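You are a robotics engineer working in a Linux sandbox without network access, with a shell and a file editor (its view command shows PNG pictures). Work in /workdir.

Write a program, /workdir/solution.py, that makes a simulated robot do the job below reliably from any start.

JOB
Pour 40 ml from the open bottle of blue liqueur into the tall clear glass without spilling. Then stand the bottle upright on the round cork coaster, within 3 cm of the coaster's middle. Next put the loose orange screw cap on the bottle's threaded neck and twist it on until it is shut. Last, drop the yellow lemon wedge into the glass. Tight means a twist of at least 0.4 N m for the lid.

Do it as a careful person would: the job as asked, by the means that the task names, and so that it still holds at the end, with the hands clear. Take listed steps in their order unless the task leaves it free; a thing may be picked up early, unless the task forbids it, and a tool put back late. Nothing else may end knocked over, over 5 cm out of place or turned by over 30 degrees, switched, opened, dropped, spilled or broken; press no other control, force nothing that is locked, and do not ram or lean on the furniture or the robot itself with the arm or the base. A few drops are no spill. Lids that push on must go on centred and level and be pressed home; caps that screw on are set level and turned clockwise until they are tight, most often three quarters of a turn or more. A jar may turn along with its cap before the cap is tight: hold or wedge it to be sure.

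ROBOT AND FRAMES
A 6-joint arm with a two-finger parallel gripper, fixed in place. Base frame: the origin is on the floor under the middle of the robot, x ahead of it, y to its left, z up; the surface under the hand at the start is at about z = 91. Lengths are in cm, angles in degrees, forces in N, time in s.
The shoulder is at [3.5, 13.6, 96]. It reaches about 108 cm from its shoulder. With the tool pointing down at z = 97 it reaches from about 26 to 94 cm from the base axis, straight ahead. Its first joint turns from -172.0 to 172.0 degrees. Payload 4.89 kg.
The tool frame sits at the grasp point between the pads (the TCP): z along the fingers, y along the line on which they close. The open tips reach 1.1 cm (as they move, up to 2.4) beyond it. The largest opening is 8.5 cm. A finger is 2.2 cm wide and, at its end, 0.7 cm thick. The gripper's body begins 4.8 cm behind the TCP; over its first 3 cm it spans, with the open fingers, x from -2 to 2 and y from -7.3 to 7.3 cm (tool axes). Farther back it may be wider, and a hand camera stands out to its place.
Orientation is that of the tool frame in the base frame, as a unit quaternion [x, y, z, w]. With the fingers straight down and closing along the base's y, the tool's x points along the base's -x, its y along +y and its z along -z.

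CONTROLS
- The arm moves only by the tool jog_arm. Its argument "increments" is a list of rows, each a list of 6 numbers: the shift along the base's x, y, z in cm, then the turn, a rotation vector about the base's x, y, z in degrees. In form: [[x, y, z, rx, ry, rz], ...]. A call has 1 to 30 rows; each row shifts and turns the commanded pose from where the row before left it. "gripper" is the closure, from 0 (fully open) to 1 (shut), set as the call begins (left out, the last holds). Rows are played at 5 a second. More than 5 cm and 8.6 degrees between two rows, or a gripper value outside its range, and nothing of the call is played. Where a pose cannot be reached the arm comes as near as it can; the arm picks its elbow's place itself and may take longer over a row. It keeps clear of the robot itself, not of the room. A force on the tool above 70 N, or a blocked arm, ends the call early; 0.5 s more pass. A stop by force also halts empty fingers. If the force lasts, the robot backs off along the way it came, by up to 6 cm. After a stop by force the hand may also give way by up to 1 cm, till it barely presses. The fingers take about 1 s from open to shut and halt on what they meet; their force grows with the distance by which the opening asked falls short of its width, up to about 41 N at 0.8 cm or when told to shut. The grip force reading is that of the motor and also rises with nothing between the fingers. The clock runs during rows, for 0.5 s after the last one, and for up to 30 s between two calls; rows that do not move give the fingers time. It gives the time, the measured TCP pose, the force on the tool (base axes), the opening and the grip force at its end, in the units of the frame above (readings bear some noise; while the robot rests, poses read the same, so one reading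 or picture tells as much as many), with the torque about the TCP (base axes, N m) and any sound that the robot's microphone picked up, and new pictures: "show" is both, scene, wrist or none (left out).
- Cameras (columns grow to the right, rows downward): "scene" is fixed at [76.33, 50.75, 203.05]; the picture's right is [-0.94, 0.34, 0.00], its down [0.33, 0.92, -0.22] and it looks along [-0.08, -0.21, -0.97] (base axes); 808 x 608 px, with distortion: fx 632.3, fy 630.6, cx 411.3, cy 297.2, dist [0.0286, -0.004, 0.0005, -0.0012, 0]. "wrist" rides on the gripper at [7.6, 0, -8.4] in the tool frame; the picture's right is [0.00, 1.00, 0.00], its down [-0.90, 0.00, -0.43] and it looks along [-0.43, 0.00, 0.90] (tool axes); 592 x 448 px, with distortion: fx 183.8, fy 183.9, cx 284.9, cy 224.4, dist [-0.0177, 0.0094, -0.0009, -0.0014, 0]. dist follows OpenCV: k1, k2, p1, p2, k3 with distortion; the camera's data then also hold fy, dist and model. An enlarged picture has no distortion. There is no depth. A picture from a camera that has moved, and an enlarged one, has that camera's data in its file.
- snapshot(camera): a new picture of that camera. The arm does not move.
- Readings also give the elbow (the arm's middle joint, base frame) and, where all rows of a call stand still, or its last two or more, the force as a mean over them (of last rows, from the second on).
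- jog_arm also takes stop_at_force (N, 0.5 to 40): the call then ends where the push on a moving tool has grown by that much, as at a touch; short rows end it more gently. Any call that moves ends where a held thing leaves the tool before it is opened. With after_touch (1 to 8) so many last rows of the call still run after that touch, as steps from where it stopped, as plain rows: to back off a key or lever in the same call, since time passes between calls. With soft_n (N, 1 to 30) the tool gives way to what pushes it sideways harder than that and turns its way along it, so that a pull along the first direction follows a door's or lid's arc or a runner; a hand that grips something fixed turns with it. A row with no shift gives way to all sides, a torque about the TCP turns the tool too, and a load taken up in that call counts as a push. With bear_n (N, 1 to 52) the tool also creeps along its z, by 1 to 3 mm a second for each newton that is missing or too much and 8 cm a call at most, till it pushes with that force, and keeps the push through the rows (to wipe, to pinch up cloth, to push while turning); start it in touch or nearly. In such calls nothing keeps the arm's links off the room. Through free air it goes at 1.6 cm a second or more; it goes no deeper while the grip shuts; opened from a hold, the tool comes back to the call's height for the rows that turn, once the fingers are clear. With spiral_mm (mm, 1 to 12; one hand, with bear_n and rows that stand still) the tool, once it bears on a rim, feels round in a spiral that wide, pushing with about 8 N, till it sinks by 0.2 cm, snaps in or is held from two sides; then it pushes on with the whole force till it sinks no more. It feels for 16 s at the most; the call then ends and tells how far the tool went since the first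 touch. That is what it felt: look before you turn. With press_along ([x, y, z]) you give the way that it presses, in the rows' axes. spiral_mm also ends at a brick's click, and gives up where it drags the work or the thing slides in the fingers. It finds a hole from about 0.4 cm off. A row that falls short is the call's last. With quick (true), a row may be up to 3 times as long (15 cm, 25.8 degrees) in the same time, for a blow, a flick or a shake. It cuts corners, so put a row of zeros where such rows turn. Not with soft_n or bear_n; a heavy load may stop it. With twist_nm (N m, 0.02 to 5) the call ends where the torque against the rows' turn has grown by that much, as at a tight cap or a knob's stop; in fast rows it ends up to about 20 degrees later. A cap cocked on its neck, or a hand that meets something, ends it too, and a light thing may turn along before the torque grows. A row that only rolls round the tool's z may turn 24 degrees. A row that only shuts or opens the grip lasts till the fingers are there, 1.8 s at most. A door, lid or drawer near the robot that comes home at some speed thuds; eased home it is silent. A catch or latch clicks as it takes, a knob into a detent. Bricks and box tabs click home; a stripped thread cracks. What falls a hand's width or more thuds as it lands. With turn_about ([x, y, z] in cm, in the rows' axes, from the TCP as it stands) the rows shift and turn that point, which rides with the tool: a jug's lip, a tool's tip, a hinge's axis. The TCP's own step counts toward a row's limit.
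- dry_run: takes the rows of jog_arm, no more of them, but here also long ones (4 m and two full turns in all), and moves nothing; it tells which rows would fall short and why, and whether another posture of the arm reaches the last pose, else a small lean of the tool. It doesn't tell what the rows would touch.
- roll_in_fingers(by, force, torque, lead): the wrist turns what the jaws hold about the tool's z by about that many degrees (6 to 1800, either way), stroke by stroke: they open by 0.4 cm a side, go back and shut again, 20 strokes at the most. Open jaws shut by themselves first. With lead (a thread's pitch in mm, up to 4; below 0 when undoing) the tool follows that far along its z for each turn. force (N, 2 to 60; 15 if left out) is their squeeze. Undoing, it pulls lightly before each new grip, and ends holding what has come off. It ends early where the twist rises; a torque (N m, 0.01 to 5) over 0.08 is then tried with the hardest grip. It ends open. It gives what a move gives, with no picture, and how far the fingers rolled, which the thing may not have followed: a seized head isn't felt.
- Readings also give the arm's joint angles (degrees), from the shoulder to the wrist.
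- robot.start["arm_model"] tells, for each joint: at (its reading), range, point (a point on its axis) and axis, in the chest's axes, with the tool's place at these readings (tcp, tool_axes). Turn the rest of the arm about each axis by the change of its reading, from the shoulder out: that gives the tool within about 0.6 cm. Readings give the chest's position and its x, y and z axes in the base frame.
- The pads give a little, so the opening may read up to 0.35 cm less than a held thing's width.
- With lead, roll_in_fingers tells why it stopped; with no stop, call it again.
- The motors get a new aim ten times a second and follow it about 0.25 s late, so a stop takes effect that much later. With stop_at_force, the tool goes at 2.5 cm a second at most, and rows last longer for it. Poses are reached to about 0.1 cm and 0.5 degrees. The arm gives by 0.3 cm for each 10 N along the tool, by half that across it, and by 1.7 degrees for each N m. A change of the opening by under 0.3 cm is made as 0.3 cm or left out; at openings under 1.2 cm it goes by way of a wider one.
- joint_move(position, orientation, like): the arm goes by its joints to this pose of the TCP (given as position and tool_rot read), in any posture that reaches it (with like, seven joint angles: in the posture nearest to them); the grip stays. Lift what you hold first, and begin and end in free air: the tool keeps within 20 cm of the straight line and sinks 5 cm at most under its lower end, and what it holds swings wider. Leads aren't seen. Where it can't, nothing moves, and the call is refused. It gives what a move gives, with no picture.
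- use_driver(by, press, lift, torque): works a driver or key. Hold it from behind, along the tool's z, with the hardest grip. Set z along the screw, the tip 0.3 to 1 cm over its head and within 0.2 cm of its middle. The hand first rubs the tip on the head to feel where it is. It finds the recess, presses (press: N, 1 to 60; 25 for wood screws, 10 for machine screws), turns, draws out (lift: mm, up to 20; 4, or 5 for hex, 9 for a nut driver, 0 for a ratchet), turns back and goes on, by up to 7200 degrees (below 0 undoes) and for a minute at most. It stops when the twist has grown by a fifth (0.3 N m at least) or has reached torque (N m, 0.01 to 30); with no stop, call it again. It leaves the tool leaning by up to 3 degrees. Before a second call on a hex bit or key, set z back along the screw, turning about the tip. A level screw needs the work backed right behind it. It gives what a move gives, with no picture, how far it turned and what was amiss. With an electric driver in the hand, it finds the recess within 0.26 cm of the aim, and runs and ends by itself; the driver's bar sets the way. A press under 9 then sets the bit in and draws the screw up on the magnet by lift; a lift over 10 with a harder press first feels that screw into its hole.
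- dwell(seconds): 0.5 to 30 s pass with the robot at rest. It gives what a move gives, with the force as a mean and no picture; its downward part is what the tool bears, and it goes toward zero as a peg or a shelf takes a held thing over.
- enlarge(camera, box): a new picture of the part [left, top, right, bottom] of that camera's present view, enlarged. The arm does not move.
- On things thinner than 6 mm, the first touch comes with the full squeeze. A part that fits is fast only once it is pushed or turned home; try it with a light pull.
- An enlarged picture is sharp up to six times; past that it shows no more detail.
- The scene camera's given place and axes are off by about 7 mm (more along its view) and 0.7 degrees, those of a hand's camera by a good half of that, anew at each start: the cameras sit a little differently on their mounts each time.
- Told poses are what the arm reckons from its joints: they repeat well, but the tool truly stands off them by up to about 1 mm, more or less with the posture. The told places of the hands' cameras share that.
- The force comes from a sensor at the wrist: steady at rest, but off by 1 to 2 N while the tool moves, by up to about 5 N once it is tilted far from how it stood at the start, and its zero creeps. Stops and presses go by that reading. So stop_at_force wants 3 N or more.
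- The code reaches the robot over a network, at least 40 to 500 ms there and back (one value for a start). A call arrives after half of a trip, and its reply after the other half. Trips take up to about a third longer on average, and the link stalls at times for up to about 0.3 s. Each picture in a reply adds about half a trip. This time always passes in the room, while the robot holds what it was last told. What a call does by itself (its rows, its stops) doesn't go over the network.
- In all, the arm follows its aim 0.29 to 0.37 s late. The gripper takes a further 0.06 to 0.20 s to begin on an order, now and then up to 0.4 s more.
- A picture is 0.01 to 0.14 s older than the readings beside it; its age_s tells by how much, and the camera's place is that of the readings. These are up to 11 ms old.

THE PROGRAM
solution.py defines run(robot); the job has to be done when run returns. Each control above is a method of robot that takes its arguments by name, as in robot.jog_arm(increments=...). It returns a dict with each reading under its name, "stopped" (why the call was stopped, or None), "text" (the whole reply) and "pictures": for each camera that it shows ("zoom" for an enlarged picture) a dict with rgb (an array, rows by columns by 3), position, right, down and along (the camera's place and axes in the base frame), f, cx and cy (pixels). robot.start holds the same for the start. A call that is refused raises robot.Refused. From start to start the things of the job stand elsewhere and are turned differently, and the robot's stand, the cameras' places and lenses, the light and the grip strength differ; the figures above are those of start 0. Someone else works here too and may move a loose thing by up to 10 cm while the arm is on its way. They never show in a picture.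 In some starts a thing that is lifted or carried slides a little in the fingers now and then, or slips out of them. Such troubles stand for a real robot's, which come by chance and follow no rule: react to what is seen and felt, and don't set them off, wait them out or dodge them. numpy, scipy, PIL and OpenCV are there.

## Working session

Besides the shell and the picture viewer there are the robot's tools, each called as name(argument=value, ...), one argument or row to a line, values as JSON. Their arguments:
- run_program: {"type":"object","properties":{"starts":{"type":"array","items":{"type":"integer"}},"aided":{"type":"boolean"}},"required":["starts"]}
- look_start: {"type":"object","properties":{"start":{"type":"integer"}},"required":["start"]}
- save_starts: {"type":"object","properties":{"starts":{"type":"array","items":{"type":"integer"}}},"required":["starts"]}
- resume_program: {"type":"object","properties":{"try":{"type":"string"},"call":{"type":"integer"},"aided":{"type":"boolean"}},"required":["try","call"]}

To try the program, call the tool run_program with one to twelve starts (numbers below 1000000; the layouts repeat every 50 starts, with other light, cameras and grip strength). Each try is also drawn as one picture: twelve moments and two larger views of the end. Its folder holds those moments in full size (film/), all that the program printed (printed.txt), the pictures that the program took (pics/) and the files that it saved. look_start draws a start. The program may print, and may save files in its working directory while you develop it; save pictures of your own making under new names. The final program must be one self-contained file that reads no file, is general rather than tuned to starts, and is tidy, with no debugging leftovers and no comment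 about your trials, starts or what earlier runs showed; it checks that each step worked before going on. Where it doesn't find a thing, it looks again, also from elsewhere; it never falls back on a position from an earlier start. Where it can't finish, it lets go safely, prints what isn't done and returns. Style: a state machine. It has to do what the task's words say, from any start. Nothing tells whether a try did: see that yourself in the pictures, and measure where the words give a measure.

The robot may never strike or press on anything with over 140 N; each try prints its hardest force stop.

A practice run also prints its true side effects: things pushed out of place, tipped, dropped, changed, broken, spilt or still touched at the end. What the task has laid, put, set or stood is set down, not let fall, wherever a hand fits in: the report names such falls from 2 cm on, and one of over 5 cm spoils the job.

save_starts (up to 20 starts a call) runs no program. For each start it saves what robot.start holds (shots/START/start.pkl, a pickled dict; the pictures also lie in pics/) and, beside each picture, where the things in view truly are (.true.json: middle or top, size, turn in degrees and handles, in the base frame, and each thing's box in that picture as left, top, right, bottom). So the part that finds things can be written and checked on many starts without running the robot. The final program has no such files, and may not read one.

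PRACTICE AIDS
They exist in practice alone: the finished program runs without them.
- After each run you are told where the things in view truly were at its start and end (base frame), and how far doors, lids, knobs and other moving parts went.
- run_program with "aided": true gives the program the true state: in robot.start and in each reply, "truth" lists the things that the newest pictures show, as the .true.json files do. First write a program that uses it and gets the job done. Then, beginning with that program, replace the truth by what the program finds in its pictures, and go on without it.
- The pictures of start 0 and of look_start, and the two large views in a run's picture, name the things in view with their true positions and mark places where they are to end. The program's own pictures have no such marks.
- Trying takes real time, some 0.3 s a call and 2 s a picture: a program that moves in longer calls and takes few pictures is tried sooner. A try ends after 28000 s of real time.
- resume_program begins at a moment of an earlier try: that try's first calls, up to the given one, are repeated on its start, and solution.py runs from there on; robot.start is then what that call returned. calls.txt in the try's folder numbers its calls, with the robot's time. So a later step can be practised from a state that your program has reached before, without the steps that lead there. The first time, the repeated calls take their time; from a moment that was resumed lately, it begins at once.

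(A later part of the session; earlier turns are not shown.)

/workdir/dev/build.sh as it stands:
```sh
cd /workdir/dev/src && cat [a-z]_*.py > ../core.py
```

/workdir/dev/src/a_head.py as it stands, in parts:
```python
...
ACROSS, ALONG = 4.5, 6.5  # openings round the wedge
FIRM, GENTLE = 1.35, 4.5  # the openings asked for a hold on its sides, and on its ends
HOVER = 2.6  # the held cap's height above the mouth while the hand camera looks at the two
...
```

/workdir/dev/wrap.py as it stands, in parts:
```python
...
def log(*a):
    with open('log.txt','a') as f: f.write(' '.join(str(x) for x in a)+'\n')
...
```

run_program(
  starts=[292,252,125,209,603,604,601,606,274],
  aided=true,
)

```text
start 292: the program ran to its end; ended at 130 s after 49 calls; force stops 0; side effects: none; picture: runs/084_start292/film.png
truly, at the start (base frame, cm): blue curacao bottle middle [73.0, 43.3, 105.9], turned 118.0 degrees; tall glass middle [93.2, 19.3, 98.5], turned -169.0 degrees; coaster middle [53.5, 13.0, 91.3], turned 134.0 degrees; lemon wedge middle [90.1, -8.8, 91.9], turned -22.0 degrees
truly, at the end (base frame, cm): blue curacao bottle middle [73.0, 43.3, 105.9], turned 118.0 degrees; tall glass middle [93.2, 19.3, 98.5], turned -169.0 degrees; coaster middle [61.5, 17.6, 91.3], turned 135.0 degrees; lemon wedge middle [90.0, -8.8, 91.9], turned -23.0 degrees; lime wedge middle [102.1, 10.0, 91.9], turned -135.0 degrees; lid middle [64.3, 7.8, 92.2], turned -135.0 degrees
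truly, parts that move: top bar sink unit drawer slides from 0 (shut) to 475 (open) mm: 0 at the start, 0 to 0 on the way, 0 at the end; second bar sink unit drawer slides from 0 (shut) to 475 (open) mm: 0 at the start, 0 to 0 on the way, 0 at the end
Not done: drop the lemon wedge into the glass

start 252: the program ran to its end; ended at 81 s after 33 calls; force stops 0; side effects: none; picture: runs/084_start252/film.png
truly, at the start (base frame, cm): blue curacao bottle middle [65.1, 57.6, 105.9], turned -161.0 degrees; tall glass middle [86.8, -2.9, 98.5], turned 151.0 degrees; coaster middle [58.6, 33.6, 91.3], turned 8.0 degrees; lemon wedge middle [58.6, -2.0, 91.9], turned -143.0 degrees
truly, at the end (base frame, cm): blue curacao bottle middle [65.1, 57.6, 105.9], turned -161.0 degrees; tall glass middle [86.8, -2.9, 98.5], turned 151.0 degrees; coaster middle [58.6, 33.6, 91.3], turned 8.0 degrees; lemon wedge middle [86.4, -3.2, 93.1], turned 76.0 degrees; lime wedge middle [66.8, -20.2, 91.9], turned 180.0 degrees
truly, parts that move: top bar sink unit drawer slides from 0 (shut) to 475 (open) mm: 0 at the start, 0 to 0 on the way, 0 at the end; second bar sink unit drawer slides from 0 (shut) to 475 (open) mm: 0 at the start, 0 to 0 on the way, 0 at the end
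Not done: drop the lemon wedge into the glass

start 125: the program ran to its end; ended at 77 s after 32 calls; force stops 0; side effects: none; picture: runs/084_start125/film.png
truly, at the start (base frame, cm): blue curacao bottle middle [50.7, 46.3, 105.9], turned 134.0 degrees; tall glass middle [89.4, 8.6, 98.5], turned -27.0 degrees; coaster middle [43.4, 25.3, 91.3], turned 53.0 degrees; lemon wedge middle [84.7, -22.1, 91.9], turned 141.0 degrees
truly, at the end (base frame, cm): blue curacao bottle middle [50.7, 46.3, 105.9], turned 134.0 degrees; tall glass middle [89.4, 8.6, 98.5], turned -27.0 degrees; coaster middle [43.4, 25.3, 91.3], turned 53.0 degrees; lemon wedge middle [88.7, 8.4, 93.1], turned -107.0 degrees; lime wedge middle [93.3, -0.2, 91.9], turned -135.0 degrees; lid middle [64.3, 14.9, 92.2], turned -135.0 degrees
truly, parts that move: top bar sink unit drawer slides from 0 (shut) to 475 (open) mm: 0 at the start, 0 to 0 on the way, 0 at the end; second bar sink unit drawer slides from 0 (shut) to 475 (open) mm: 0 at the start, 0 to 0 on the way, 0 at the end
Not done: drop the lemon wedge into the glass

start 209: the program ran to its end; ended at 109 s after 39 calls; force stops 0; side effects: none; picture: runs/084_start209/film.png
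truly, at the start (base frame, cm): blue curacao bottle middle [37.9, 44.7, 105.9], turned 5.0 degrees; tall glass middle [92.1, 36.3, 98.5], turned 116.0 degrees; coaster middle [75.2, 25.0, 91.3], turned 129.0 degrees; lemon wedge middle [92.0, 12.6, 91.9], turned -7.0 degrees
truly, at the end (base frame, cm): blue curacao bottle middle [37.9, 44.7, 105.9], turned 5.0 degrees; tall glass middle [92.1, 36.3, 98.5], turned 116.0 degrees; coaster middle [75.2, 25.0, 91.3], turned 129.0 degrees; lemon wedge middle [91.9, 12.6, 91.9], turned -7.0 degrees; lid middle [71.4, 14.8, 92.2], turned -135.0 degrees
truly, parts that move: top bar sink unit drawer slides from 0 (shut) to 475 (open) mm: 0 at the start, 0 to 0 on the way, 0 at the end; second bar sink unit drawer slides from 0 (shut) to 475 (open) mm: 0 at the start, 0 to 0 on the way, 0 at the end
Not done: drop the lemon wedge into the glass

start 603: the program ran to its end; ended at 108 s after 32 calls; force stops 0; side effects: none; picture: runs/084_start603/film.png
truly, at the start (base frame, cm): blue curacao bottle middle [51.4, 47.9, 105.9], turned 116.0 degrees; tall glass middle [74.0, 28.1, 98.5], turned 41.0 degrees; coaster middle [59.0, 27.4, 91.3], turned 139.0 degrees; lemon wedge middle [75.2, 6.8, 91.9], turned 52.0 degrees
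truly, at the end (base frame, cm): blue curacao bottle middle [51.4, 47.9, 105.9], turned 116.0 degrees; tall glass middle [74.0, 28.1, 98.5], turned 41.0 degrees; coaster middle [59.0, 27.4, 91.3], turned 139.0 degrees; lemon wedge middle [74.0, 28.0, 93.3], turned -157.0 degrees; lid middle [64.3, 14.9, 92.2], turned -135.0 degrees
truly, parts that move: top bar sink unit drawer slides from 0 (shut) to 475 (open) mm: 0 at the start, 0 to 0 on the way, 0 at the end; second bar sink unit drawer slides from 0 (shut) to 475 (open) mm: 0 at the start, 0 to 0 on the way, 0 at the end
Not done: drop the lemon wedge into the glass

start 604: the program ran to its end; ended at 117 s after 40 calls; force stops 0; side effects: none; picture: runs/084_start604/film.png
truly, at the start (base frame, cm): blue curacao bottle middle [47.6, 31.2, 105.9], turned 5.0 degrees; tall glass middle [91.5, 37.2, 98.5], turned 91.0 degrees; coaster middle [65.0, 44.1, 91.3], turned -9.0 degrees; lemon wedge middle [68.3, 30.2, 91.9], turned 37.0 degrees
truly, at the end (base frame, cm): blue curacao bottle middle [47.6, 31.2, 105.9], turned 5.0 degrees; tall glass middle [91.5, 37.2, 98.5], turned 91.0 degrees; lemon wedge middle [91.6, 37.2, 93.1], turned 69.0 degrees; lime wedge middle [97.9, 12.9, 91.9], turned -135.0 degrees; lid middle [64.3, 14.9, 92.2], turned -135.0 degrees
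truly, parts that move: top bar sink unit drawer slides from 0 (shut) to 475 (open) mm: 0 at the start, 0 to 0 on the way, 0 at the end; second bar sink unit drawer slides from 0 (shut) to 475 (open) mm: 0 at the start, 0 to 0 on the way, 0 at the end
Not done: drop the lemon wedge into the glass

start 601: the program ran to its end; ended at 80 s after 33 calls; force stops 0; side effects: none; picture: runs/084_start601/film.png
truly, at the start (base frame, cm): blue curacao bottle middle [53.3, 46.3, 105.9], turned -65.0 degrees; tall glass middle [69.2, 2.6, 98.5], turned -24.0 degrees; coaster middle [68.8, 21.0, 91.3], turned 4.0 degrees; lemon wedge middle [72.4, -16.9, 91.9], turned -38.0 degrees
truly, at the end (base frame, cm): blue curacao bottle middle [53.3, 46.3, 105.9], turned -65.0 degrees; tall glass middle [69.2, 2.6, 98.5], turned -24.0 degrees; coaster middle [68.8, 21.0, 91.3], turned 4.0 degrees; lemon wedge middle [72.4, -16.9, 91.9], turned -38.0 degrees; lid middle [60.8, 11.3, 92.2], turned -135.0 degrees; lime wedge middle [83.3, -1.7, 91.9], turned -135.0 degrees
truly, parts that move: top bar sink unit drawer slides from 0 (shut) to 475 (open) mm: 0 at the start, 0 to 0 on the way, 0 at the end; second bar sink unit drawer slides from 0 (shut) to 475 (open) mm: 0 at the start, 0 to 0 on the way, 0 at the end
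Not done: drop the lemon wedge into the glass

start 606: the program ran to its end; ended at 85 s after 33 calls; force stops 0; side effects: none; picture: runs/084_start606/film.png
truly, at the start (base frame, cm): blue curacao bottle middle [38.5, 51.3, 105.9], turned -42.0 degrees; tall glass middle [70.1, 29.0, 98.5], turned 133.0 degrees; coaster middle [54.8, 35.9, 91.3], turned -30.0 degrees; lemon wedge middle [81.5, 12.2, 91.9], turned 0.0 degrees
truly, at the end (base frame, cm): blue curacao bottle middle [38.5, 51.3, 105.9], turned -42.0 degrees; tall glass middle [70.1, 29.0, 98.5], turned 133.0 degrees; coaster middle [54.8, 35.9, 91.3], turned -30.0 degrees; lemon wedge middle [81.4, 12.1, 91.9], turned 4.0 degrees; lid middle [60.8, 11.3, 92.2], turned -135.0 degrees
truly, parts that move: top bar sink unit drawer slides from 0 (shut) to 475 (open) mm: 0 at the start, 0 to 0 on the way, 0 at the end; second bar sink unit drawer slides from 0 (shut) to 475 (open) mm: 0 at the start, 0 to 0 on the way, 0 at the end
Not done: drop the lemon wedge into the glass

start 274: the program ran to its end; ended at 111 s after 39 calls; force stops 0; side effects: none; picture: runs/084_start274/film.png
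truly, at the start (base frame, cm): blue curacao bottle middle [77.6, 64.1, 105.9], turned -155.0 degrees; tall glass middle [84.1, 51.7, 98.5], turned 144.0 degrees; coaster middle [50.3, 53.2, 91.3], turned -122.0 degrees; lemon wedge middle [87.7, 32.3, 91.9], turned -1.0 degrees
truly, at the end (base frame, cm): blue curacao bottle middle [77.6, 64.1, 105.9], turned -155.0 degrees; tall glass middle [84.1, 51.7, 98.5], turned 144.0 degrees; coaster middle [50.3, 53.2, 91.3], turned -122.0 degrees; lemon wedge middle [84.2, 51.6, 93.1], turned -171.0 degrees; lime wedge middle [102.8, 24.8, 91.9], turned -135.0 degrees
truly, parts that move: top bar sink unit drawer slides from 0 (shut) to 475 (open) mm: 0 at the start, 0 to 0 on the way, 0 at the end; second bar sink unit drawer slides from 0 (shut) to 475 (open) mm: 0 at the start, 0 to 0 on the way, 0 at the end
Not done: drop the lemon wedge into the glass
```

```bash
cd /workdir/dev; cp v6.py ../solution.py; for d in ../runs/084_*; do echo $d; grep -h "CREEP\|TROUBLE\|yellow\|> glass\|> lemon" $d/log.txt | uniq | cut -c1-110; grep "gripper" -A1 $d/log.txt | grep -o "^  #[0-9]* [a-z_0-9]* \({[a-z:0-9.]*}\)\?\|g[0-9.]*/[0-9.-]*" | tr '\n' ' '; echo; done; cat a.txt
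```

```text
../runs/084_start125
CREEP skew 90
   > lemon [ 84.64 -21.97] 141.51839681507005 [84.7, -22.1, 91.9] 141.0 lean 0.0
CREEP start t 0 [ 0.04 -0.01  1.45] gap 4.55 tilt 0 yaw 141.0
CREEP out t 4 [0.1  0.05 1.48] gap 4.55 tilt 40 yaw 156.0
CREEP back t 8 [ 0.07 -0.03  1.46] gap 4.55 tilt 0 yaw 141.0
CREEP out t 12 [0.11 0.   1.46] gap 4.55 tilt 40 yaw 155.0
CREEP back t 15 [0.08 0.06 1.39] gap 4.55 tilt 0 yaw 141.0
CREEP out t 19 [0.07 0.02 1.43] gap 4.55 tilt 40 yaw 156.0
CREEP back t 23 [0.11 0.02 1.46] gap 4.55 tilt 0 yaw 141.0
   > glass [89.18  8.92] [89.03  8.82] [89.4, 8.6, 98.5] lean 29.999999999999993
CREEP dropped [88.7, 8.4, 93.1] [89.4, 8.6, 98.5]
  #13 jog_a3 {gripper:0.24} g6.53/0.1   #14 jog_a26  g6.53/0.0   #18 jog_a3 {gripper:0.47} g4.55/0.6   #19 jog_a9  g4.55/0.8   #29 jog_a3 {gripper:0.17} g7.03/0.1   #31 jog_a3 {gripper:0.47} g4.55/0.1   #32 dwell {seconds:0.5} g4.55/0.1 
../runs/084_start209
CREEP skew 86
   > lemon [91.91 12.68] 173.8858684470481 [92.0, 12.6, 91.9] -7.0 lean 7.000000000000024
CREEP start t 0 [-0.85  0.04  7.57] gap 4.52 tilt 0 yaw -7.0
CREEP out t 10 [29.58 -2.98 -0.02] gap 4.52 tilt 0 yaw -7.0
CREEP back t 20 [-0.74  0.03  7.65] gap 4.52 tilt 0 yaw -7.0
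CREEP out t 29 [29.57 -2.88  0.3 ] gap 4.52 tilt 0 yaw -7.0
CREEP back t 39 [-0.79  0.07  7.6 ] gap 4.52 tilt 0 yaw -7.0
CREEP out t 49 [29.47 -3.06 -0.08] gap 4.52 tilt 0 yaw -7.0
CREEP back t 58 [-0.76 -0.    7.56] gap 4.52 tilt 0 yaw -7.0
   > glass [91.81 36.47] [91.88 36.48] [92.1, 36.3, 98.5] lean 50.00000000000001
CREEP dropped [91.9, 12.6, 91.9] [92.1, 36.3, 98.5]
  #13 jog_a3 {gripper:0.24} g6.53/0.0   #14 jog_a13  g6.53/0.0   #18 jog_a3 {gripper:0.47} g4.52/0.1   #19 jog_a9  g4.52/0.1   #36 jog_a3 {gripper:0.17} g7.04/0.2   #37 jog_a6  g7.04/0.0   #38 jog_a3 {gripper:0.47} g4.52/0.0   #39 dwell {seconds:0.5} g4.52/0.2 
../runs/084_start252
CREEP skew 90
   > lemon [58.61 -1.91] -143.83045437610437 [58.6, -2.0, 91.9] -143.0 lean 8.537736462515939e-07
CREEP start t 0 [0.13 0.07 1.46] gap 4.58 tilt 0 yaw -143.0
CREEP out t 5 [0.14 0.05 1.47] gap 4.58 tilt 10 yaw 139.0
CREEP back t 9 [0.11 0.   1.39] gap 4.58 tilt 1 yaw -143.0
CREEP out t 14 [ 0.09 -0.02  1.5 ] gap 4.58 tilt 10 yaw 139.0
CREEP back t 19 [ 0.08 -0.    1.42] gap 4.58 tilt 1 yaw -143.0
CREEP out t 23 [ 0.17 -0.    1.46] gap 4.58 tilt 10 yaw 139.0
CREEP back t 28 [ 0.07 -0.04  1.42] gap 4.58 tilt 0 yaw -143.0
   > glass [87.01 -2.58] [87.1  -2.68] [86.8, -2.9, 98.5] lean 9.999999999999975
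CREEP dropped [86.4, -3.2, 93.1] [86.8, -2.9, 98.5]
  #13 jog_a3 {gripper:0.24} g6.51/0.2   #14 jog_a21  g6.51/0.0   #19 jog_a3 {gripper:0.47} g4.58/1.3   #20 jog_a9  g4.58/1.5   #30 jog_a3 {gripper:0.17} g7.07/0.1   #32 jog_a3 {gripper:0.47} g4.44/0.0   #33 dwell {seconds:0.5} g4.44/0.0 
../runs/084_start274
CREEP skew 94
   > lemon [87.51 32.28] 178.05201202041005 [87.7, 32.3, 91.9] -1.0 lean 7.000000000000024
CREEP start t 0 [0.04 0.08 1.68] gap 4.56 tilt 0 yaw -2.0
CREEP out t 9 [ 0.13 -0.12  1.61] gap 4.56 tilt 37 yaw 150.0
CREEP back t 18 [-0.02  0.14  1.67] gap 4.56 tilt 0 yaw -1.0
CREEP out t 27 [0.15 0.   1.67] gap 4.56 tilt 37 yaw 150.0
CREEP back t 36 [0.03 0.1  1.67] gap 4.56 tilt 0 yaw -1.0
CREEP out t 45 [ 0.13 -0.07  1.69] gap 4.56 tilt 37 yaw 150.0
CREEP back t 54 [0.06 0.12 1.62] gap 4.56 tilt 0 yaw -1.0
   > glass [83.71 51.68] [83.59 51.7 ] [84.1, 51.7, 98.5] lean 29.999999999999993
CREEP dropped [84.2, 51.6, 93.1] [84.1, 51.7, 98.5]
  #13 jog_a3 {gripper:0.24} g6.53/0.0   #14 jog_a17  g6.53/0.2   #18 jog_a3 {gripper:0.47} g4.56/0.4   #19 jog_a9  g4.56/0.5   #36 jog_a3 {gripper:0.17} g7.04/0.1   #38 jog_a3 {gripper:0.47} g4.56/0.1   #39 dwell {seconds:0.5} g4.56/0.1 
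../runs/084_start292
CREEP skew 86
   > lemon [89.94 -9.  ] 158.78678835555922 [90.1, -8.8, 91.9] -22.0 lean 7.000000000000024
CREEP start t 0 [-0.91  0.04  7.58] gap 4.52 tilt 0 yaw -23.0
CREEP out t 9 [ -2.74 -21.17  32.74] gap 4.52 tilt 0 yaw -23.0
CREEP back t 18 [-0.97  0.12  7.58] gap 4.52 tilt 0 yaw -23.0
CREEP out t 26 [ -2.59 -21.23  32.85] gap 4.52 tilt 0 yaw -23.0
CREEP back t 35 [-0.99  0.04  7.62] gap 4.52 tilt 0 yaw -23.0
CREEP out t 44 [ -2.23 -21.26  32.72] gap 4.52 tilt 0 yaw -23.0
CREEP back t 53 [-0.98  0.04  7.6 ] gap 4.52 tilt 0 yaw -23.0
   > glass [92.83 19.62] [92.69 19.61] [93.2, 19.3, 98.5] lean 39.99999999999999
CREEP dropped [90.0, -8.8, 91.9] [93.2, 19.3, 98.5]
  #22 jog_a3 {gripper:0.24} g6.53/0.0   #23 jog_a17  g6.53/0.0   #28 jog_a3 {gripper:0.47} g4.52/0.0   #29 jog_a9  g4.52/0.1   #46 jog_a3 {gripper:0.17} g7.05/0.0   #47 jog_a6  g7.05/0.1   #48 jog_a3 {gripper:0.47} g4.52/0.1   #49 dwell {seconds:0.5} g4.52/0.0 
../runs/084_start601
CREEP skew 94
   > lemon [ 72.22 -16.98] 143.26233042770934 [72.4, -16.9, 91.9] -38.0 lean 0.0
CREEP start t 0 [-0.18 -0.11  7.59] gap 4.51 tilt 0 yaw -38.0
CREEP out t 4 [22.97  1.03 20.94] gap 4.51 tilt 0 yaw -38.0
CREEP back t 8 [-0.14 -0.21  7.63] gap 4.51 tilt 0 yaw -38.0
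CREEP out t 11 [22.81  0.63 21.13] gap 4.51 tilt 0 yaw -38.0
CREEP back t 15 [-0.08 -0.16  7.67] gap 4.51 tilt 0 yaw -38.0
CREEP out t 18 [22.9   0.91 21.03] gap 4.51 tilt 0 yaw -38.0
CREEP back t 22 [-0.14 -0.2   7.63] gap 4.51 tilt 0 yaw -38.0
   > glass [68.87  2.98] [68.88  2.9 ] [69.2, 2.6, 98.5] lean 9.999999999999975
CREEP dropped [72.4, -16.9, 91.9] [69.2, 2.6, 98.5]
  #13 jog_a3 {gripper:0.24} g6.51/0.0   #14 jog_a17  g6.51/0.0   #19 jog_a3 {gripper:0.47} g4.51/0.1   #20 jog_a9  g4.51/0.0   #30 jog_a3 {gripper:0.18} g7.03/0.0   #31 jog_a6  g7.03/0.0   #32 jog_a3 {gripper:0.47} g4.51/0.0   #33 dwell {seconds:0.5} g4.51/0.0 
../runs/084_start603
CREEP skew 86
   > lemon [75.23  6.87] 53.22457385913904 [75.2, 6.8, 91.9] 52.0 lean 8.537736462515939e-07
CREEP start t 0 [-0.04 -0.02  1.42] gap 4.56 tilt 0 yaw 52.0
CREEP out t 8 [ 0.   -0.06  1.5 ] gap 4.56 tilt 20 yaw -165.0
CREEP back t 15 [ 0.05 -0.02  1.47] gap 4.56 tilt 0 yaw 52.0
CREEP out t 22 [ 0.03 -0.06  1.43] gap 4.56 tilt 20 yaw -165.0
CREEP back t 29 [ 0.   -0.02  1.52] gap 4.56 tilt 0 yaw 53.0
CREEP out t 37 [ 0.04 -0.04  1.49] gap 4.56 tilt 20 yaw -165.0
CREEP back t 44 [ 0.02 -0.05  1.47] gap 4.56 tilt 0 yaw 52.0
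   > glass [73.98 28.21] [73.97 28.22] [74.0, 28.1, 98.5] lean 20.00000000000001
CREEP dropped [74.0, 28.0, 93.3] [74.0, 28.1, 98.5]
  #13 jog_a3 {gripper:0.24} g6.52/0.0   #14 jog_a19  g6.52/0.1   #18 jog_a3 {gripper:0.47} g4.56/0.5   #19 jog_a9  g4.56/0.8   #29 jog_a3 {gripper:0.17} g7.05/0.1   #31 jog_a3 {gripper:0.47} g4.56/0.1   #32 dwell {seconds:0.5} g4.56/0.1 
../runs/084_start604
CREEP skew 94
   > lemon [68.22 30.07] -142.0846291908776 [68.3, 30.2, 91.9] 37.0 lean 0.0
CREEP start t 0 [-0.12 -0.1   1.43] gap 4.56 tilt 0 yaw 37.0
CREEP out t 10 [-0.14 -0.03  1.48] gap 4.56 tilt 40 yaw -120.0
CREEP back t 19 [-0.11 -0.06  1.48] gap 4.56 tilt 0 yaw 37.0
CREEP out t 29 [-0.07 -0.03  1.49] gap 4.56 tilt 39 yaw -120.0
CREEP back t 38 [-0.13 -0.07  1.43] gap 4.56 tilt 0 yaw 37.0
CREEP out t 48 [-0.11 -0.07  1.5 ] gap 4.56 tilt 40 yaw -120.0
CREEP back t 57 [-0.07 -0.05  1.45] gap 4.56 tilt 1 yaw 37.0
   > glass [91.78 37.64] [91.7  37.68] [91.5, 37.2, 98.5] lean 40.00000000000001
CREEP dropped [91.6, 37.2, 93.1] [91.5, 37.2, 98.5]
  #13 jog_a3 {gripper:0.24} g6.51/0.0   #14 jog_a21  g6.51/0.2   #19 jog_a3 {gripper:0.47} g4.56/0.0   #20 jog_a9  g4.56/0.1   #37 jog_a3 {gripper:0.17} g7.14/0.1   #39 jog_a3 {gripper:0.47} g4.52/0.0   #40 dwell {seconds:0.5} g4.52/0.0 
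../runs/084_start606
CREEP skew 86
   > lemon [81.32 12.07] -178.6950144599848 [81.5, 12.2, 91.9] 0.0 lean 0.0
CREEP start t 0 [-0.04 -0.13  7.55] gap 4.53 tilt 0 yaw 4.0
CREEP out t 5 [16.08 15.85 22.24] gap 4.53 tilt 0 yaw 4.0
CREEP back t 10 [-0.09 -0.08  7.61] gap 4.53 tilt 0 yaw 4.0
CREEP out t 15 [16.11 15.95 22.15] gap 4.53 tilt 0 yaw 4.0
CREEP back t 20 [ 0.04 -0.11  7.58] gap 4.53 tilt 0 yaw 4.0
CREEP out t 25 [15.93 15.83 22.29] gap 4.53 tilt 0 yaw 4.0
CREEP back t 30 [ 0.02 -0.11  7.58] gap 4.53 tilt 0 yaw 4.0
   > glass [69.88 29.18] [69.91 29.16] [70.1, 29.0, 98.5] lean 10.000000000000012
CREEP dropped [81.4, 12.1, 91.9] [70.1, 29.0, 98.5]
  #13 jog_a3 {gripper:0.24} g6.53/0.1   #14 jog_a19  g6.53/0.1   #19 jog_a3 {gripper:0.47} g4.55/0.1   #20 jog_a9  g4.53/0.0   #30 jog_a3 {gripper:0.17} g7.05/0.2   #31 jog_a6  g7.05/0.1   #32 jog_a3 {gripper:0.47} g4.53/0.0   #33 dwell {seconds:0.5} g4.53/0.1 
0/0 ok grip(12.0, 0) gap 2.0 drop_lemon:bottle ball-3 r5.5 beside 1.8 above 7.3 past 2 cpu 1 pinch 4.5
1/0 ok grip(12.0, 0) gap 2.2 tighten_cap:bottle ball0 r1.1 beside 1.7 above 2.9 past 3 cpu 2 pinch 4.5
2/0 ok grip(12.0, 0) gap 2.2 tighten_cap:bottle ball0 r1.1 beside 1.7 above 2.9 past 0 cpu 2 pinch 4.5
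3/0 ok grip(12.0, 0) gap 2.2 tighten_cap:bottle ball0 r1.1 beside 1.7 above 2.9 past 0 cpu 2 pinch 4.5
4/0 ok grip(12.0, 0) gap 2.3 tighten_cap:bottle ball1 r1.1 beside 2.6 above 2.1 past 0 cpu 2 pinch 4.5
5/0 ok grip(12.0, 0) gap 2.2 tighten_cap:bottle ball0 r1.1 beside 1.7 above 2.9 past 4 cpu 2 pinch 4.5
6/0 ok grip(12.0, 0) gap 1.8 take_cap:bottle ball1 r1.1 beside 2.6 above 1.2 past 0 cpu 2 pinch 4.5
7/0 ok grip(12.0, 0) gap 1.3 drop_lemon:bottle ball-3 r5.5 beside 5.8 above 3.5 past 1 cpu 1 pinch 4.5
8/0 ok grip(12.0, 0) gap 2.2 tighten_cap:bottle ball0 r1.1 beside 1.7 above 2.9 past 1 cpu 1 pinch 4.5
9/0 ok grip(12.0, 0) gap 1.7 drop_lemon:bottle ball-3 r5.5 beside 6.0 above 4.1 past 0 cpu 1 pinch 4.5
10/0 ok grip(12.0, 0) gap 2.2 tighten_cap:bottle ball0 r1.1 beside 1.7 above 2.9 past 3 cpu 2 pinch 4.5
11/0 ok grip(12.0, 0) gap 2.4 tighten_cap:bottle ball0 r1.1 beside 1.7 above 3.0 past 0 cpu 2 pinch 4.5
12/0 ok grip(12.0, 0) gap 1.5 take_lemon:bottle ball-14 r6.5 beside 6.9 above 4.0 past 0 cpu 1 pinch 4.5
13/0 ok grip(12.0, 0) gap 1.6 drop_lemon:bottle ball17 r3.1 beside 4.7 above -4.3 past 0 cpu 2 pinch 4.5
14/0 ok grip(12.0, 0) gap 2.2 tighten_cap:bottle ball0 r1.1 beside 1.7 above 2.9 past 0 cpu 2 pinch 4.5
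15/0 ok grip(12.0, 0) gap 1.4 take_cap:bottle ball-3 r5.5 beside 6.2 above 3.1 past 0 cpu 2 pinch 4.5
16/0 ok grip(12.0, 0) gap 1.3 take_cap:bottle ball-3 r5.5 beside 6.8 above -0.1 past 1 cpu 2 pinch 4.5
17/0 ok grip(12.0, 0) gap 2.1 draw_coaster:bottle ball7 r2.1 beside 4.2 above -11.4 past 1 cpu 2 lean 20; draw 2.0; pinch 4.5
18/0 ok grip(16.3, 12) gap 2.2 stand_bottle:glass ball8 r2.6 beside 1.9 above 4.4 past 0 cpu 2 pinch 4.5
19/0 ok grip(12.0, 0) gap 2.0 take_lemon:glass ball7 r2.1 beside 4.1 above -6.3 past 0 cpu 2 pinch 4.5
20/0 ok grip(16.6, 17) gap 0.9 take_bottle:glass ball15 r2.0 beside 2.9 above 0.6 past 1 cpu 2 pinch 4.5
21/0 ok grip(12.0, 0) gap 2.2 tighten_cap:bottle ball0 r1.1 beside 1.7 above 2.9 past 1 cpu 2 pinch 4.5
22/0 ok grip(12.0, 0) gap 1.3 draw_coaster:glass ball17 r3.1 beside 4.4 above -0.5 past 1 cpu 2 lean 20; draw 4.4; pinch 4.5
23/0 ok grip(12.0, 0) gap 1.5 take_cap:bottle ball-3 r5.5 beside 7.0 above -3.2 past 0 cpu 1 pinch 1.8
24/0 ok grip(12.0, 0) gap 2.2 tighten_cap:bottle ball0 r1.1 beside 1.7 above 2.9 past 0 cpu 1 pinch 4.5
25/0 ok grip(12.0, 0) gap 2.5 tighten_cap:bottle ball0 r1.1 beside 2.0 above 3.0 past 3 cpu 2 pinch 4.5
26/0 ok grip(12.0, 0) gap 2.0 drop_lemon:bottle ball-9 r5.3 beside 7.3 above -2.8 past 2 cpu 2 pinch 4.5
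27/0 ok grip(12.0, 0) gap 2.2 tighten_cap:bottle ball0 r1.1 beside 1.7 above 2.9 past 0 cpu 2 pinch 4.5
28/0 ok grip(12.0, 0) gap 1.4 drop_lemon:bottle ball-3 r5.5 beside 6.7 above 1.7 past 0 cpu 2 lean 20; draw 4.4; pinch 4.5
29/0 ok grip(12.0, 0) gap 0.8 drop_lemon:bottle ball-8 r5.3 beside 6.1 above 0.6 past 1 cpu 2 pinch 1.8
30/0 ok grip(12.0, 0) gap 1.2 take_lemon:glass ball15 r2.0 beside 3.2 above -0.7 past 0 cpu 2 pinch 4.5
31/0 ok grip(12.0, 0) gap 1.7 take_cap:bottle ball-3 r5.5 beside 7.2 above -1.8 past 5 cpu 1 shift pinch 4.5
32/0 ok grip(12.0, 0) gap 0.4 take_lemon:glass ball15 r2.0 beside 2.4 above -2.7 past 0 cpu 2 pinch 1.8
33/0 ok grip(12.0, 0) gap 1.0 stand_bottle:glass ball7 r2.1 beside 3.1 above -2.4 past 5 cpu 2 pinch 4.5
34/0 ok grip(12.0, 0) gap 2.2 tighten_cap:bottle ball0 r1.1 beside 1.6 above 2.9 past 0 cpu 2 pinch 4.5
35/0 ok grip(12.0, 0) gap 2.2 tighten_cap:bottle ball0 r1.1 beside 1.7 above 2.9 past 0 cpu 2 pinch 4.5
36/0 ok grip(12.0, 0) gap 2.2 tighten_cap:bottle ball0 r1.1 beside 1.7 above 2.9 past 0 cpu 2 pinch 4.5
37/0 ok grip(12.0, 0) gap 2.2 tighten_cap:bottle ball0 r1.1 beside 1.7 above 2.9 past 0 cpu 2 pinch 4.5
38/0 ok grip(12.0, 0) gap 2.2 tighten_cap:bottle ball0 r1.1 beside 1.7 above 2.9 past 0 cpu 2 pinch 4.5
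39/0 ok grip(12.0, 0) gap 2.2 tighten_cap:bottle ball0 r1.1 beside 1.7 above 2.9 past 2 cpu 2 pinch 4.5
40/0 ok grip(12.0, 0) gap 1.6 calibrate:bottle ball17 r3.1 beside 4.7 above 0.7 past 2 cpu 2 pinch 4.5
41/0 ok grip(12.0, 0) gap 1.5 drop_lemon:bottle ball-13 r7.0 beside 8.2 above 2.3 past 4 cpu 2 pinch 4.5
42/0 ok grip(12.0, 0) gap 2.3 tighten_cap:bottle ball0 r1.1 beside 1.8 above 2.8 past 3 cpu 2 pinch 4.5
43/0 ok grip(12.0, 0) gap 2.2 tighten_cap:bottle ball0 r1.1 beside 1.7 above 2.9 past 0 cpu 2 pinch 4.5
44/0 ok grip(12.0, 0) gap 1.1 take_cap:bottle ball-2 r5.5 beside 6.6 above -3.7 past 0 cpu 2 pinch 4.5
45/0 ok grip(12.0, 0) gap 0.6 drop_lemon:bottle ball-14 r6.5 beside 6.0 above 3.8 past 2 cpu 2 pinch 4.5
46/0 ok grip(12.0, 0) gap 1.6 take_cap:bottle ball9 r2.6 beside 4.2 above -7.9 past 1 cpu 2 pinch 4.5
47/0 ok grip(12.0, 0) gap 2.2 tighten_cap:bottle ball0 r1.1 beside 1.7 above 2.9 past 1 cpu 2 pinch 4.5
48/0 ok grip(12.0, 0) gap 2.3 tighten_cap:bottle ball1 r1.1 beside 2.6 above 2.2 past 0 cpu 2 lean 20; draw 2.8; pinch 4.5
49/0 ok grip(12.0, 0) gap 2.3 tighten_cap:bottle ball1 r1.1 beside 2.6 above 2.1 past 4 cpu 2 pinch 4.5
50 of 50
```

```bash
cd /workdir/dev; sed -i 's/^FIRM, GENTLE = 1.35, 4.5 /FIRM, GENTLE = 1.35, 4.2 /' src/a_head.py; sh build.sh; cp creep.py ../solution.py
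```

```text
(no output)
```

run_program(
  starts=[292,252,125,209,603,604,601,606,274],
  aided=true,
)

```text
start 292: the program ran to its end; ended at 58 s after 24 calls; force stops 0; side effects: none; picture: runs/085_start292/film.png
truly, at the start (base frame, cm): blue curacao bottle middle [73.0, 43.3, 105.9], turned 118.0 degrees; tall glass middle [93.2, 19.3, 98.5], turned -169.0 degrees; coaster middle [53.5, 13.0, 91.3], turned 134.0 degrees; lemon wedge middle [90.1, -8.8, 91.9], turned -22.0 degrees
truly, at the end (base frame, cm): blue curacao bottle middle [73.0, 43.3, 105.9], turned 118.0 degrees; tall glass middle [93.2, 19.3, 98.5], turned -169.0 degrees; coaster middle [53.5, 13.0, 91.3], turned 134.0 degrees; lemon wedge middle [89.0, -0.5, 91.5], turned -116.0 degrees; lime wedge middle [102.1, 10.0, 91.9], turned -135.0 degrees; lid middle [64.3, 7.8, 92.2], turned -135.0 degrees; plug middle [132.8, -2.4, 92.6], turned -45.0 degrees
truly, parts that move: top bar sink unit drawer slides from 0 (shut) to 475 (open) mm: 0 at the start, 0 to 0 on the way, 0 at the end; second bar sink unit drawer slides from 0 (shut) to 475 (open) mm: 0 at the start, 0 to 0 on the way, 0 at the end
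Not done: drop the lemon wedge into the glass

start 252: the program ran to its end; ended at 95 s after 42 calls; force stops 0; side effects: none; picture: runs/085_start252/film.png
truly, at the start (base frame, cm): blue curacao bottle middle [65.1, 57.6, 105.9], turned -161.0 degrees; tall glass middle [86.8, -2.9, 98.5], turned 151.0 degrees; coaster middle [58.6, 33.6, 91.3], turned 8.0 degrees; lemon wedge middle [58.6, -2.0, 91.9], turned -143.0 degrees
truly, at the end (base frame, cm): blue curacao bottle middle [65.1, 57.6, 105.9], turned -161.0 degrees; tall glass middle [86.8, -2.9, 98.5], turned 151.0 degrees; coaster middle [58.6, 33.6, 91.3], turned 8.0 degrees; lemon wedge middle [90.3, -7.8, 91.7], turned 77.0 degrees; lime wedge middle [66.8, -20.2, 91.9], turned 180.0 degrees
truly, parts that move: top bar sink unit drawer slides from 0 (shut) to 475 (open) mm: 0 at the start, 0 to 0 on the way, 0 at the end; second bar sink unit drawer slides from 0 (shut) to 475 (open) mm: 0 at the start, 0 to 0 on the way, 0 at the end
drop_lemon: the arm was held up
Not done: drop the lemon wedge into the glass

start 125: the program ran to its end; ended at 60 s after 25 calls; force stops 0; side effects: none; picture: runs/085_start125/film.png
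truly, at the start (base frame, cm): blue curacao bottle middle [50.7, 46.3, 105.9], turned 134.0 degrees; tall glass middle [89.4, 8.6, 98.5], turned -27.0 degrees; coaster middle [43.4, 25.3, 91.3], turned 53.0 degrees; lemon wedge middle [84.7, -22.1, 91.9], turned 141.0 degrees
truly, at the end (base frame, cm): blue curacao bottle middle [50.7, 46.3, 105.9], turned 134.0 degrees; tall glass middle [89.4, 8.6, 98.5], turned -27.0 degrees; coaster middle [43.4, 25.3, 91.3], turned 53.0 degrees; lemon wedge middle [75.5, -10.7, 91.5], turned 170.0 degrees; lime wedge middle [93.3, -0.2, 91.9], turned -135.0 degrees; lid middle [64.3, 14.9, 92.2], turned -135.0 degrees
truly, parts that move: top bar sink unit drawer slides from 0 (shut) to 475 (open) mm: 0 at the start, 0 to 0 on the way, 0 at the end; second bar sink unit drawer slides from 0 (shut) to 475 (open) mm: 0 at the start, 0 to 0 on the way, 0 at the end
Not done: drop the lemon wedge into the glass

start 209: the program ran to its end; ended at 41 s after 21 calls; force stops 0; side effects: none; picture: runs/085_start209/film.png
truly, at the start (base frame, cm): blue curacao bottle middle [37.9, 44.7, 105.9], turned 5.0 degrees; tall glass middle [92.1, 36.3, 98.5], turned 116.0 degrees; coaster middle [75.2, 25.0, 91.3], turned 129.0 degrees; lemon wedge middle [92.0, 12.6, 91.9], turned -7.0 degrees
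truly, at the end (base frame, cm): blue curacao bottle middle [37.9, 44.7, 105.9], turned 5.0 degrees; tall glass middle [92.1, 36.3, 98.5], turned 116.0 degrees; coaster middle [75.2, 25.0, 91.3], turned 129.0 degrees; lemon wedge middle [92.2, 36.3, 92.9], turned 168.0 degrees; lid middle [71.4, 14.8, 92.2], turned -135.0 degrees
truly, parts that move: top bar sink unit drawer slides from 0 (shut) to 475 (open) mm: 0 at the start, 0 to 0 on the way, 0 at the end; second bar sink unit drawer slides from 0 (shut) to 475 (open) mm: 0 at the start, 0 to 0 on the way, 0 at the end
Not done: drop the lemon wedge into the glass

start 603: the program ran to its end; ended at 107 s after 32 calls; force stops 0; side effects: none; picture: runs/085_start603/film.png
truly, at the start (base frame, cm): blue curacao bottle middle [51.4, 47.9, 105.9], turned 116.0 degrees; tall glass middle [74.0, 28.1, 98.5], turned 41.0 degrees; coaster middle [59.0, 27.4, 91.3], turned 139.0 degrees; lemon wedge middle [75.2, 6.8, 91.9], turned 52.0 degrees
truly, at the end (base frame, cm): blue curacao bottle middle [51.4, 47.9, 105.9], turned 116.0 degrees; tall glass middle [74.0, 28.1, 98.5], turned 41.0 degrees; coaster middle [59.0, 27.4, 91.3], turned 139.0 degrees; lemon wedge middle [75.0, 26.9, 93.2], turned -137.0 degrees; lid middle [64.3, 14.9, 92.2], turned -135.0 degrees
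truly, parts that move: top bar sink unit drawer slides from 0 (shut) to 475 (open) mm: 0 at the start, 0 to 0 on the way, 0 at the end; second bar sink unit drawer slides from 0 (shut) to 475 (open) mm: 0 at the start, 0 to 0 on the way, 0 at the end
Not done: drop the lemon wedge into the glass

start 604: the program ran to its end; ended at 42 s after 21 calls; force stops 0; side effects: none; picture: runs/085_start604/film.png
truly, at the start (base frame, cm): blue curacao bottle middle [47.6, 31.2, 105.9], turned 5.0 degrees; tall glass middle [91.5, 37.2, 98.5], turned 91.0 degrees; coaster middle [65.0, 44.1, 91.3], turned -9.0 degrees; lemon wedge middle [68.3, 30.2, 91.9], turned 37.0 degrees
truly, at the end (base frame, cm): blue curacao bottle middle [47.6, 31.2, 105.9], turned 5.0 degrees; tall glass middle [91.5, 37.2, 98.5], turned 91.0 degrees; coaster middle [65.0, 44.1, 91.3], turned -9.0 degrees; lemon wedge middle [71.4, 29.5, 91.5], turned -53.0 degrees; lid middle [64.3, 14.9, 92.2], turned -135.0 degrees
truly, parts that move: top bar sink unit drawer slides from 0 (shut) to 475 (open) mm: 0 at the start, 0 to 0 on the way, 0 at the end; second bar sink unit drawer slides from 0 (shut) to 475 (open) mm: 0 at the start, 0 to 0 on the way, 0 at the end
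Not done: drop the lemon wedge into the glass

start 601: the program ran to its end; ended at 144 s after 39 calls; force stops 0; side effects: none; picture: runs/085_start601/film.png
truly, at the start (base frame, cm): blue curacao bottle middle [53.3, 46.3, 105.9], turned -65.0 degrees; tall glass middle [69.2, 2.6, 98.5], turned -24.0 degrees; coaster middle [68.8, 21.0, 91.3], turned 4.0 degrees; lemon wedge middle [72.4, -16.9, 91.9], turned -38.0 degrees
truly, at the end (base frame, cm): blue curacao bottle middle [53.3, 46.3, 105.9], turned -65.0 degrees; tall glass middle [69.2, 2.6, 98.5], turned -24.0 degrees; coaster middle [68.8, 21.0, 91.3], turned 4.0 degrees; lemon wedge middle [69.0, 2.1, 93.1], turned -93.0 degrees; lid middle [60.8, 11.3, 92.2], turned -135.0 degrees; lime wedge middle [83.3, -1.7, 91.9], turned -135.0 degrees
truly, parts that move: top bar sink unit drawer slides from 0 (shut) to 475 (open) mm: 0 at the start, 0 to 0 on the way, 0 at the end; second bar sink unit drawer slides from 0 (shut) to 475 (open) mm: 0 at the start, 0 to 0 on the way, 0 at the end
Not done: drop the lemon wedge into the glass

start 606: the program ran to its end; ended at 75 s after 33 calls; force stops 0; side effects: none; picture: runs/085_start606/film.png
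truly, at the start (base frame, cm): blue curacao bottle middle [38.5, 51.3, 105.9], turned -42.0 degrees; tall glass middle [70.1, 29.0, 98.5], turned 133.0 degrees; coaster middle [54.8, 35.9, 91.3], turned -30.0 degrees; lemon wedge middle [81.5, 12.2, 91.9], turned 0.0 degrees
truly, at the end (base frame, cm): blue curacao bottle middle [38.5, 51.3, 105.9], turned -42.0 degrees; tall glass middle [70.1, 29.0, 98.5], turned 133.0 degrees; coaster middle [54.8, 35.9, 91.3], turned -30.0 degrees; lemon wedge middle [69.0, 29.7, 93.1], turned 62.0 degrees; lid middle [60.8, 11.3, 92.2], turned -135.0 degrees; lime wedge middle [97.7, 12.6, 91.9], turned -135.0 degrees
truly, parts that move: top bar sink unit drawer slides from 0 (shut) to 475 (open) mm: 0 at the start, 0 to 0 on the way, 0 at the end; second bar sink unit drawer slides from 0 (shut) to 475 (open) mm: 0 at the start, 0 to 0 on the way, 0 at the end
Not done: drop the lemon wedge into the glass

start 274: the program ran to its end; ended at 120 s after 41 calls; force stops 0; side effects: none; picture: runs/085_start274/film.png
truly, at the start (base frame, cm): blue curacao bottle middle [77.6, 64.1, 105.9], turned -155.0 degrees; tall glass middle [84.1, 51.7, 98.5], turned 144.0 degrees; coaster middle [50.3, 53.2, 91.3], turned -122.0 degrees; lemon wedge middle [87.7, 32.3, 91.9], turned -1.0 degrees
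truly, at the end (base frame, cm): blue curacao bottle middle [77.6, 64.1, 105.9], turned -155.0 degrees; tall glass middle [84.1, 51.7, 98.5], turned 144.0 degrees; coaster middle [50.3, 53.2, 91.3], turned -122.0 degrees; lemon wedge middle [87.6, 32.5, 91.9], turned -4.0 degrees; lime wedge middle [102.8, 24.8, 91.9], turned -135.0 degrees
truly, parts that move: top bar sink unit drawer slides from 0 (shut) to 475 (open) mm: 0 at the start, 0 to 0 on the way, 0 at the end; second bar sink unit drawer slides from 0 (shut) to 475 (open) mm: 0 at the start, 0 to 0 on the way, 0 at the end
take_lemon: the arm was held up
Not done: drop the lemon wedge into the glass
```

```bash
cd /workdir/dev; cp v6.py ../solution.py; cat > cr.sh <<'E'
for d in ../runs/$1_*; do echo $d; grep -h "CREEP\|TROUBLE\|yellow" $d/log.txt | uniq | grep -v "CREEP out" | cut -c1-110 | sed 's/CREEP //' | awk '{a[NR]=$0} END{for(i=1;i<=NR;i++) if(!(a[i] ~ /^back/ && a[i+1] ~ /^back/)) print a[i]}'; sed -n '/STATE take_lemon/,$p' $d/log.txt | grep -o "g[0-9.]*/[0-9.-]*" | uniq | tr '\n' ' '; echo; done
E
sh cr.sh 085
```

```text
../runs/085_start125
skew 90
start t 0 [ 0.14 -0.03  1.57] gap 4.46 tilt 4 yaw 140.0
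back t 15 [0.17 0.02 1.54] gap 4.46 tilt 4 yaw 140.0
LOST t 21 [11.58  8.96 11.48] gap 4.22 tilt 120 yaw 170.0
g6.53/0.1 g6.53/0.0 g6.53/0.1 g6.53/0.0 g4.49/7.1 g4.46/5.4 g4.46/5.3 g4.46/5.0 g4.46/4.7 g4.46/5.1 g4.39/4.0 g4.22/0.0 
../runs/085_start209
skew 86
start t 0 [-0.07 -0.04  1.62] gap 4.44 tilt 0 yaw -7.0
LOST t 10 [13.65 -0.25 17.28] gap 4.23 tilt 120 yaw 168.0
g6.53/0.0 g6.53/0.1 g6.53/0.0 g4.44/5.3 g4.44/4.7 g4.44/4.9 g4.23/0.0 
../runs/085_start252
skew 90
start t 0 [0.16 0.04 1.51] gap 4.48 tilt 0 yaw -143.0
back t 28 [ 0.01 -0.03  1.71] gap 4.38 tilt 8 yaw -142.0
   > TROUBLE the arm was held up
start t 0 [ 3.86 -6.36 23.54] gap 4.13 tilt 120 yaw 77.0
back t 12 [ 3.91 -6.35 23.41] gap 4.13 tilt 120 yaw 77.0
dropped [90.3, -7.8, 91.7] [86.8, -2.9, 98.5]
g6.51/0.0 g4.48/11.4 g4.48/10.9 g4.44/9.5 g4.44/8.6 g4.44/8.9 g4.44/9.1 g4.44/9.0 g4.38/7.6 g4.13/0.0 g4.13/0.1 g4.13/0.0 g4.13/0.1 g4.13/0.0 g4.13/0.1 g6.61/0.0 g6.61/0.1 g4.2/0.1 g4.2/0.0 
../runs/085_start274
skew 94
   > TROUBLE the arm was held up
start t 0 [-0.22  0.11  5.13] gap 4.24 tilt 0 yaw -4.0
back t 62 [-0.25  0.14  5.15] gap 4.24 tilt 0 yaw -4.0
dropped [87.6, 32.5, 91.9] [84.1, 51.7, 98.5]
g6.53/0.2 g6.53/0.0 g6.53/0.1 g6.53/0.0 g4.48/6.1 g4.24/0.1 g4.24/0.0 g4.24/0.1 g4.24/0.0 g4.24/0.1 g4.24/0.0 g6.72/0.1 g6.72/0.0 g4.24/0.0 g4.24/0.1 
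../runs/085_start292
skew 86
start t 0 [-0.24  0.04  1.56] gap 4.39 tilt 0 yaw -23.0
LOST t 18 [-8.28  3.72  7.72] gap 4.08 tilt 120 yaw -116.0
g6.53/0.1 g6.53/0.0 g6.53/0.1 g6.53/0.0 g6.53/0.1 g4.39/8.9 g4.39/8.4 g4.39/8.6 g4.39/9.0 g4.08/0.1 
../runs/085_start601
skew 94
start t 0 [0.13 0.09 1.42] gap 4.48 tilt 0 yaw -39.0
back t 81 [0.13 0.06 1.43] gap 4.48 tilt 0 yaw -39.0
dropped [69.0, 2.1, 93.1] [69.2, 2.6, 98.5]
g6.51/0.1 g6.51/0.0 g6.51/0.1 g6.51/0.0 g4.48/8.0 g4.48/8.4 g4.48/8.0 g4.48/7.7 g4.48/7.5 g4.48/8.4 g4.48/7.9 g4.48/7.6 g4.48/8.1 g4.48/7.1 g4.48/7.6 g4.48/7.7 g4.48/7.9 g4.48/8.0 g4.48/7.2 g4.48/7.8 g7.0/0.0 g7.0/0.1 g4.2/0.0 
../runs/085_start603
skew 86
start t 0 [ 0.07 -0.04  1.47] gap 4.45 tilt 0 yaw 52.0
back t 44 [0.05 0.05 1.63] gap 4.35 tilt 4 yaw 54.0
dropped [75.0, 26.9, 93.2] [74.0, 28.1, 98.5]
g6.52/0.0 g6.52/0.1 g4.45/11.0 g4.41/9.6 g4.41/9.3 g4.41/9.5 g4.35/8.2 g4.35/7.5 g4.35/8.2 g6.88/0.1 g6.88/0.0 g4.2/0.1 g4.2/0.0 
../runs/085_start604
skew 94
start t 0 [-0.08 -0.11  1.46] gap 4.49 tilt 1 yaw 37.0
LOST t 2 [ 1.96 -1.17 15.63] gap 4.25 tilt 120 yaw -53.0
g6.51/0.0 g6.51/0.2 g6.51/0.1 g6.51/0.0 g6.51/0.1 g4.49/6.6 g4.49/6.5 g4.25/0.0 
../runs/085_start606
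skew 86
start t 0 [-0.17 -0.    1.48] gap 4.47 tilt 0 yaw 0.0
back t 21 [-0.11  0.03  1.48] gap 4.47 tilt 0 yaw 0.0
dropped [69.0, 29.7, 93.1] [70.1, 29.0, 98.5]
g6.53/0.1 g6.53/0.0 g6.53/0.1 g6.53/0.0 g4.47/9.7 g4.47/9.6 g4.47/10.4 g4.47/10.3 g4.47/9.9 g4.47/10.2 g4.47/10.0 g4.47/10.4 g4.47/10.2 g4.47/9.8 g6.95/0.1 g6.95/0.0 g4.15/0.1 g4.15/0.0 
```

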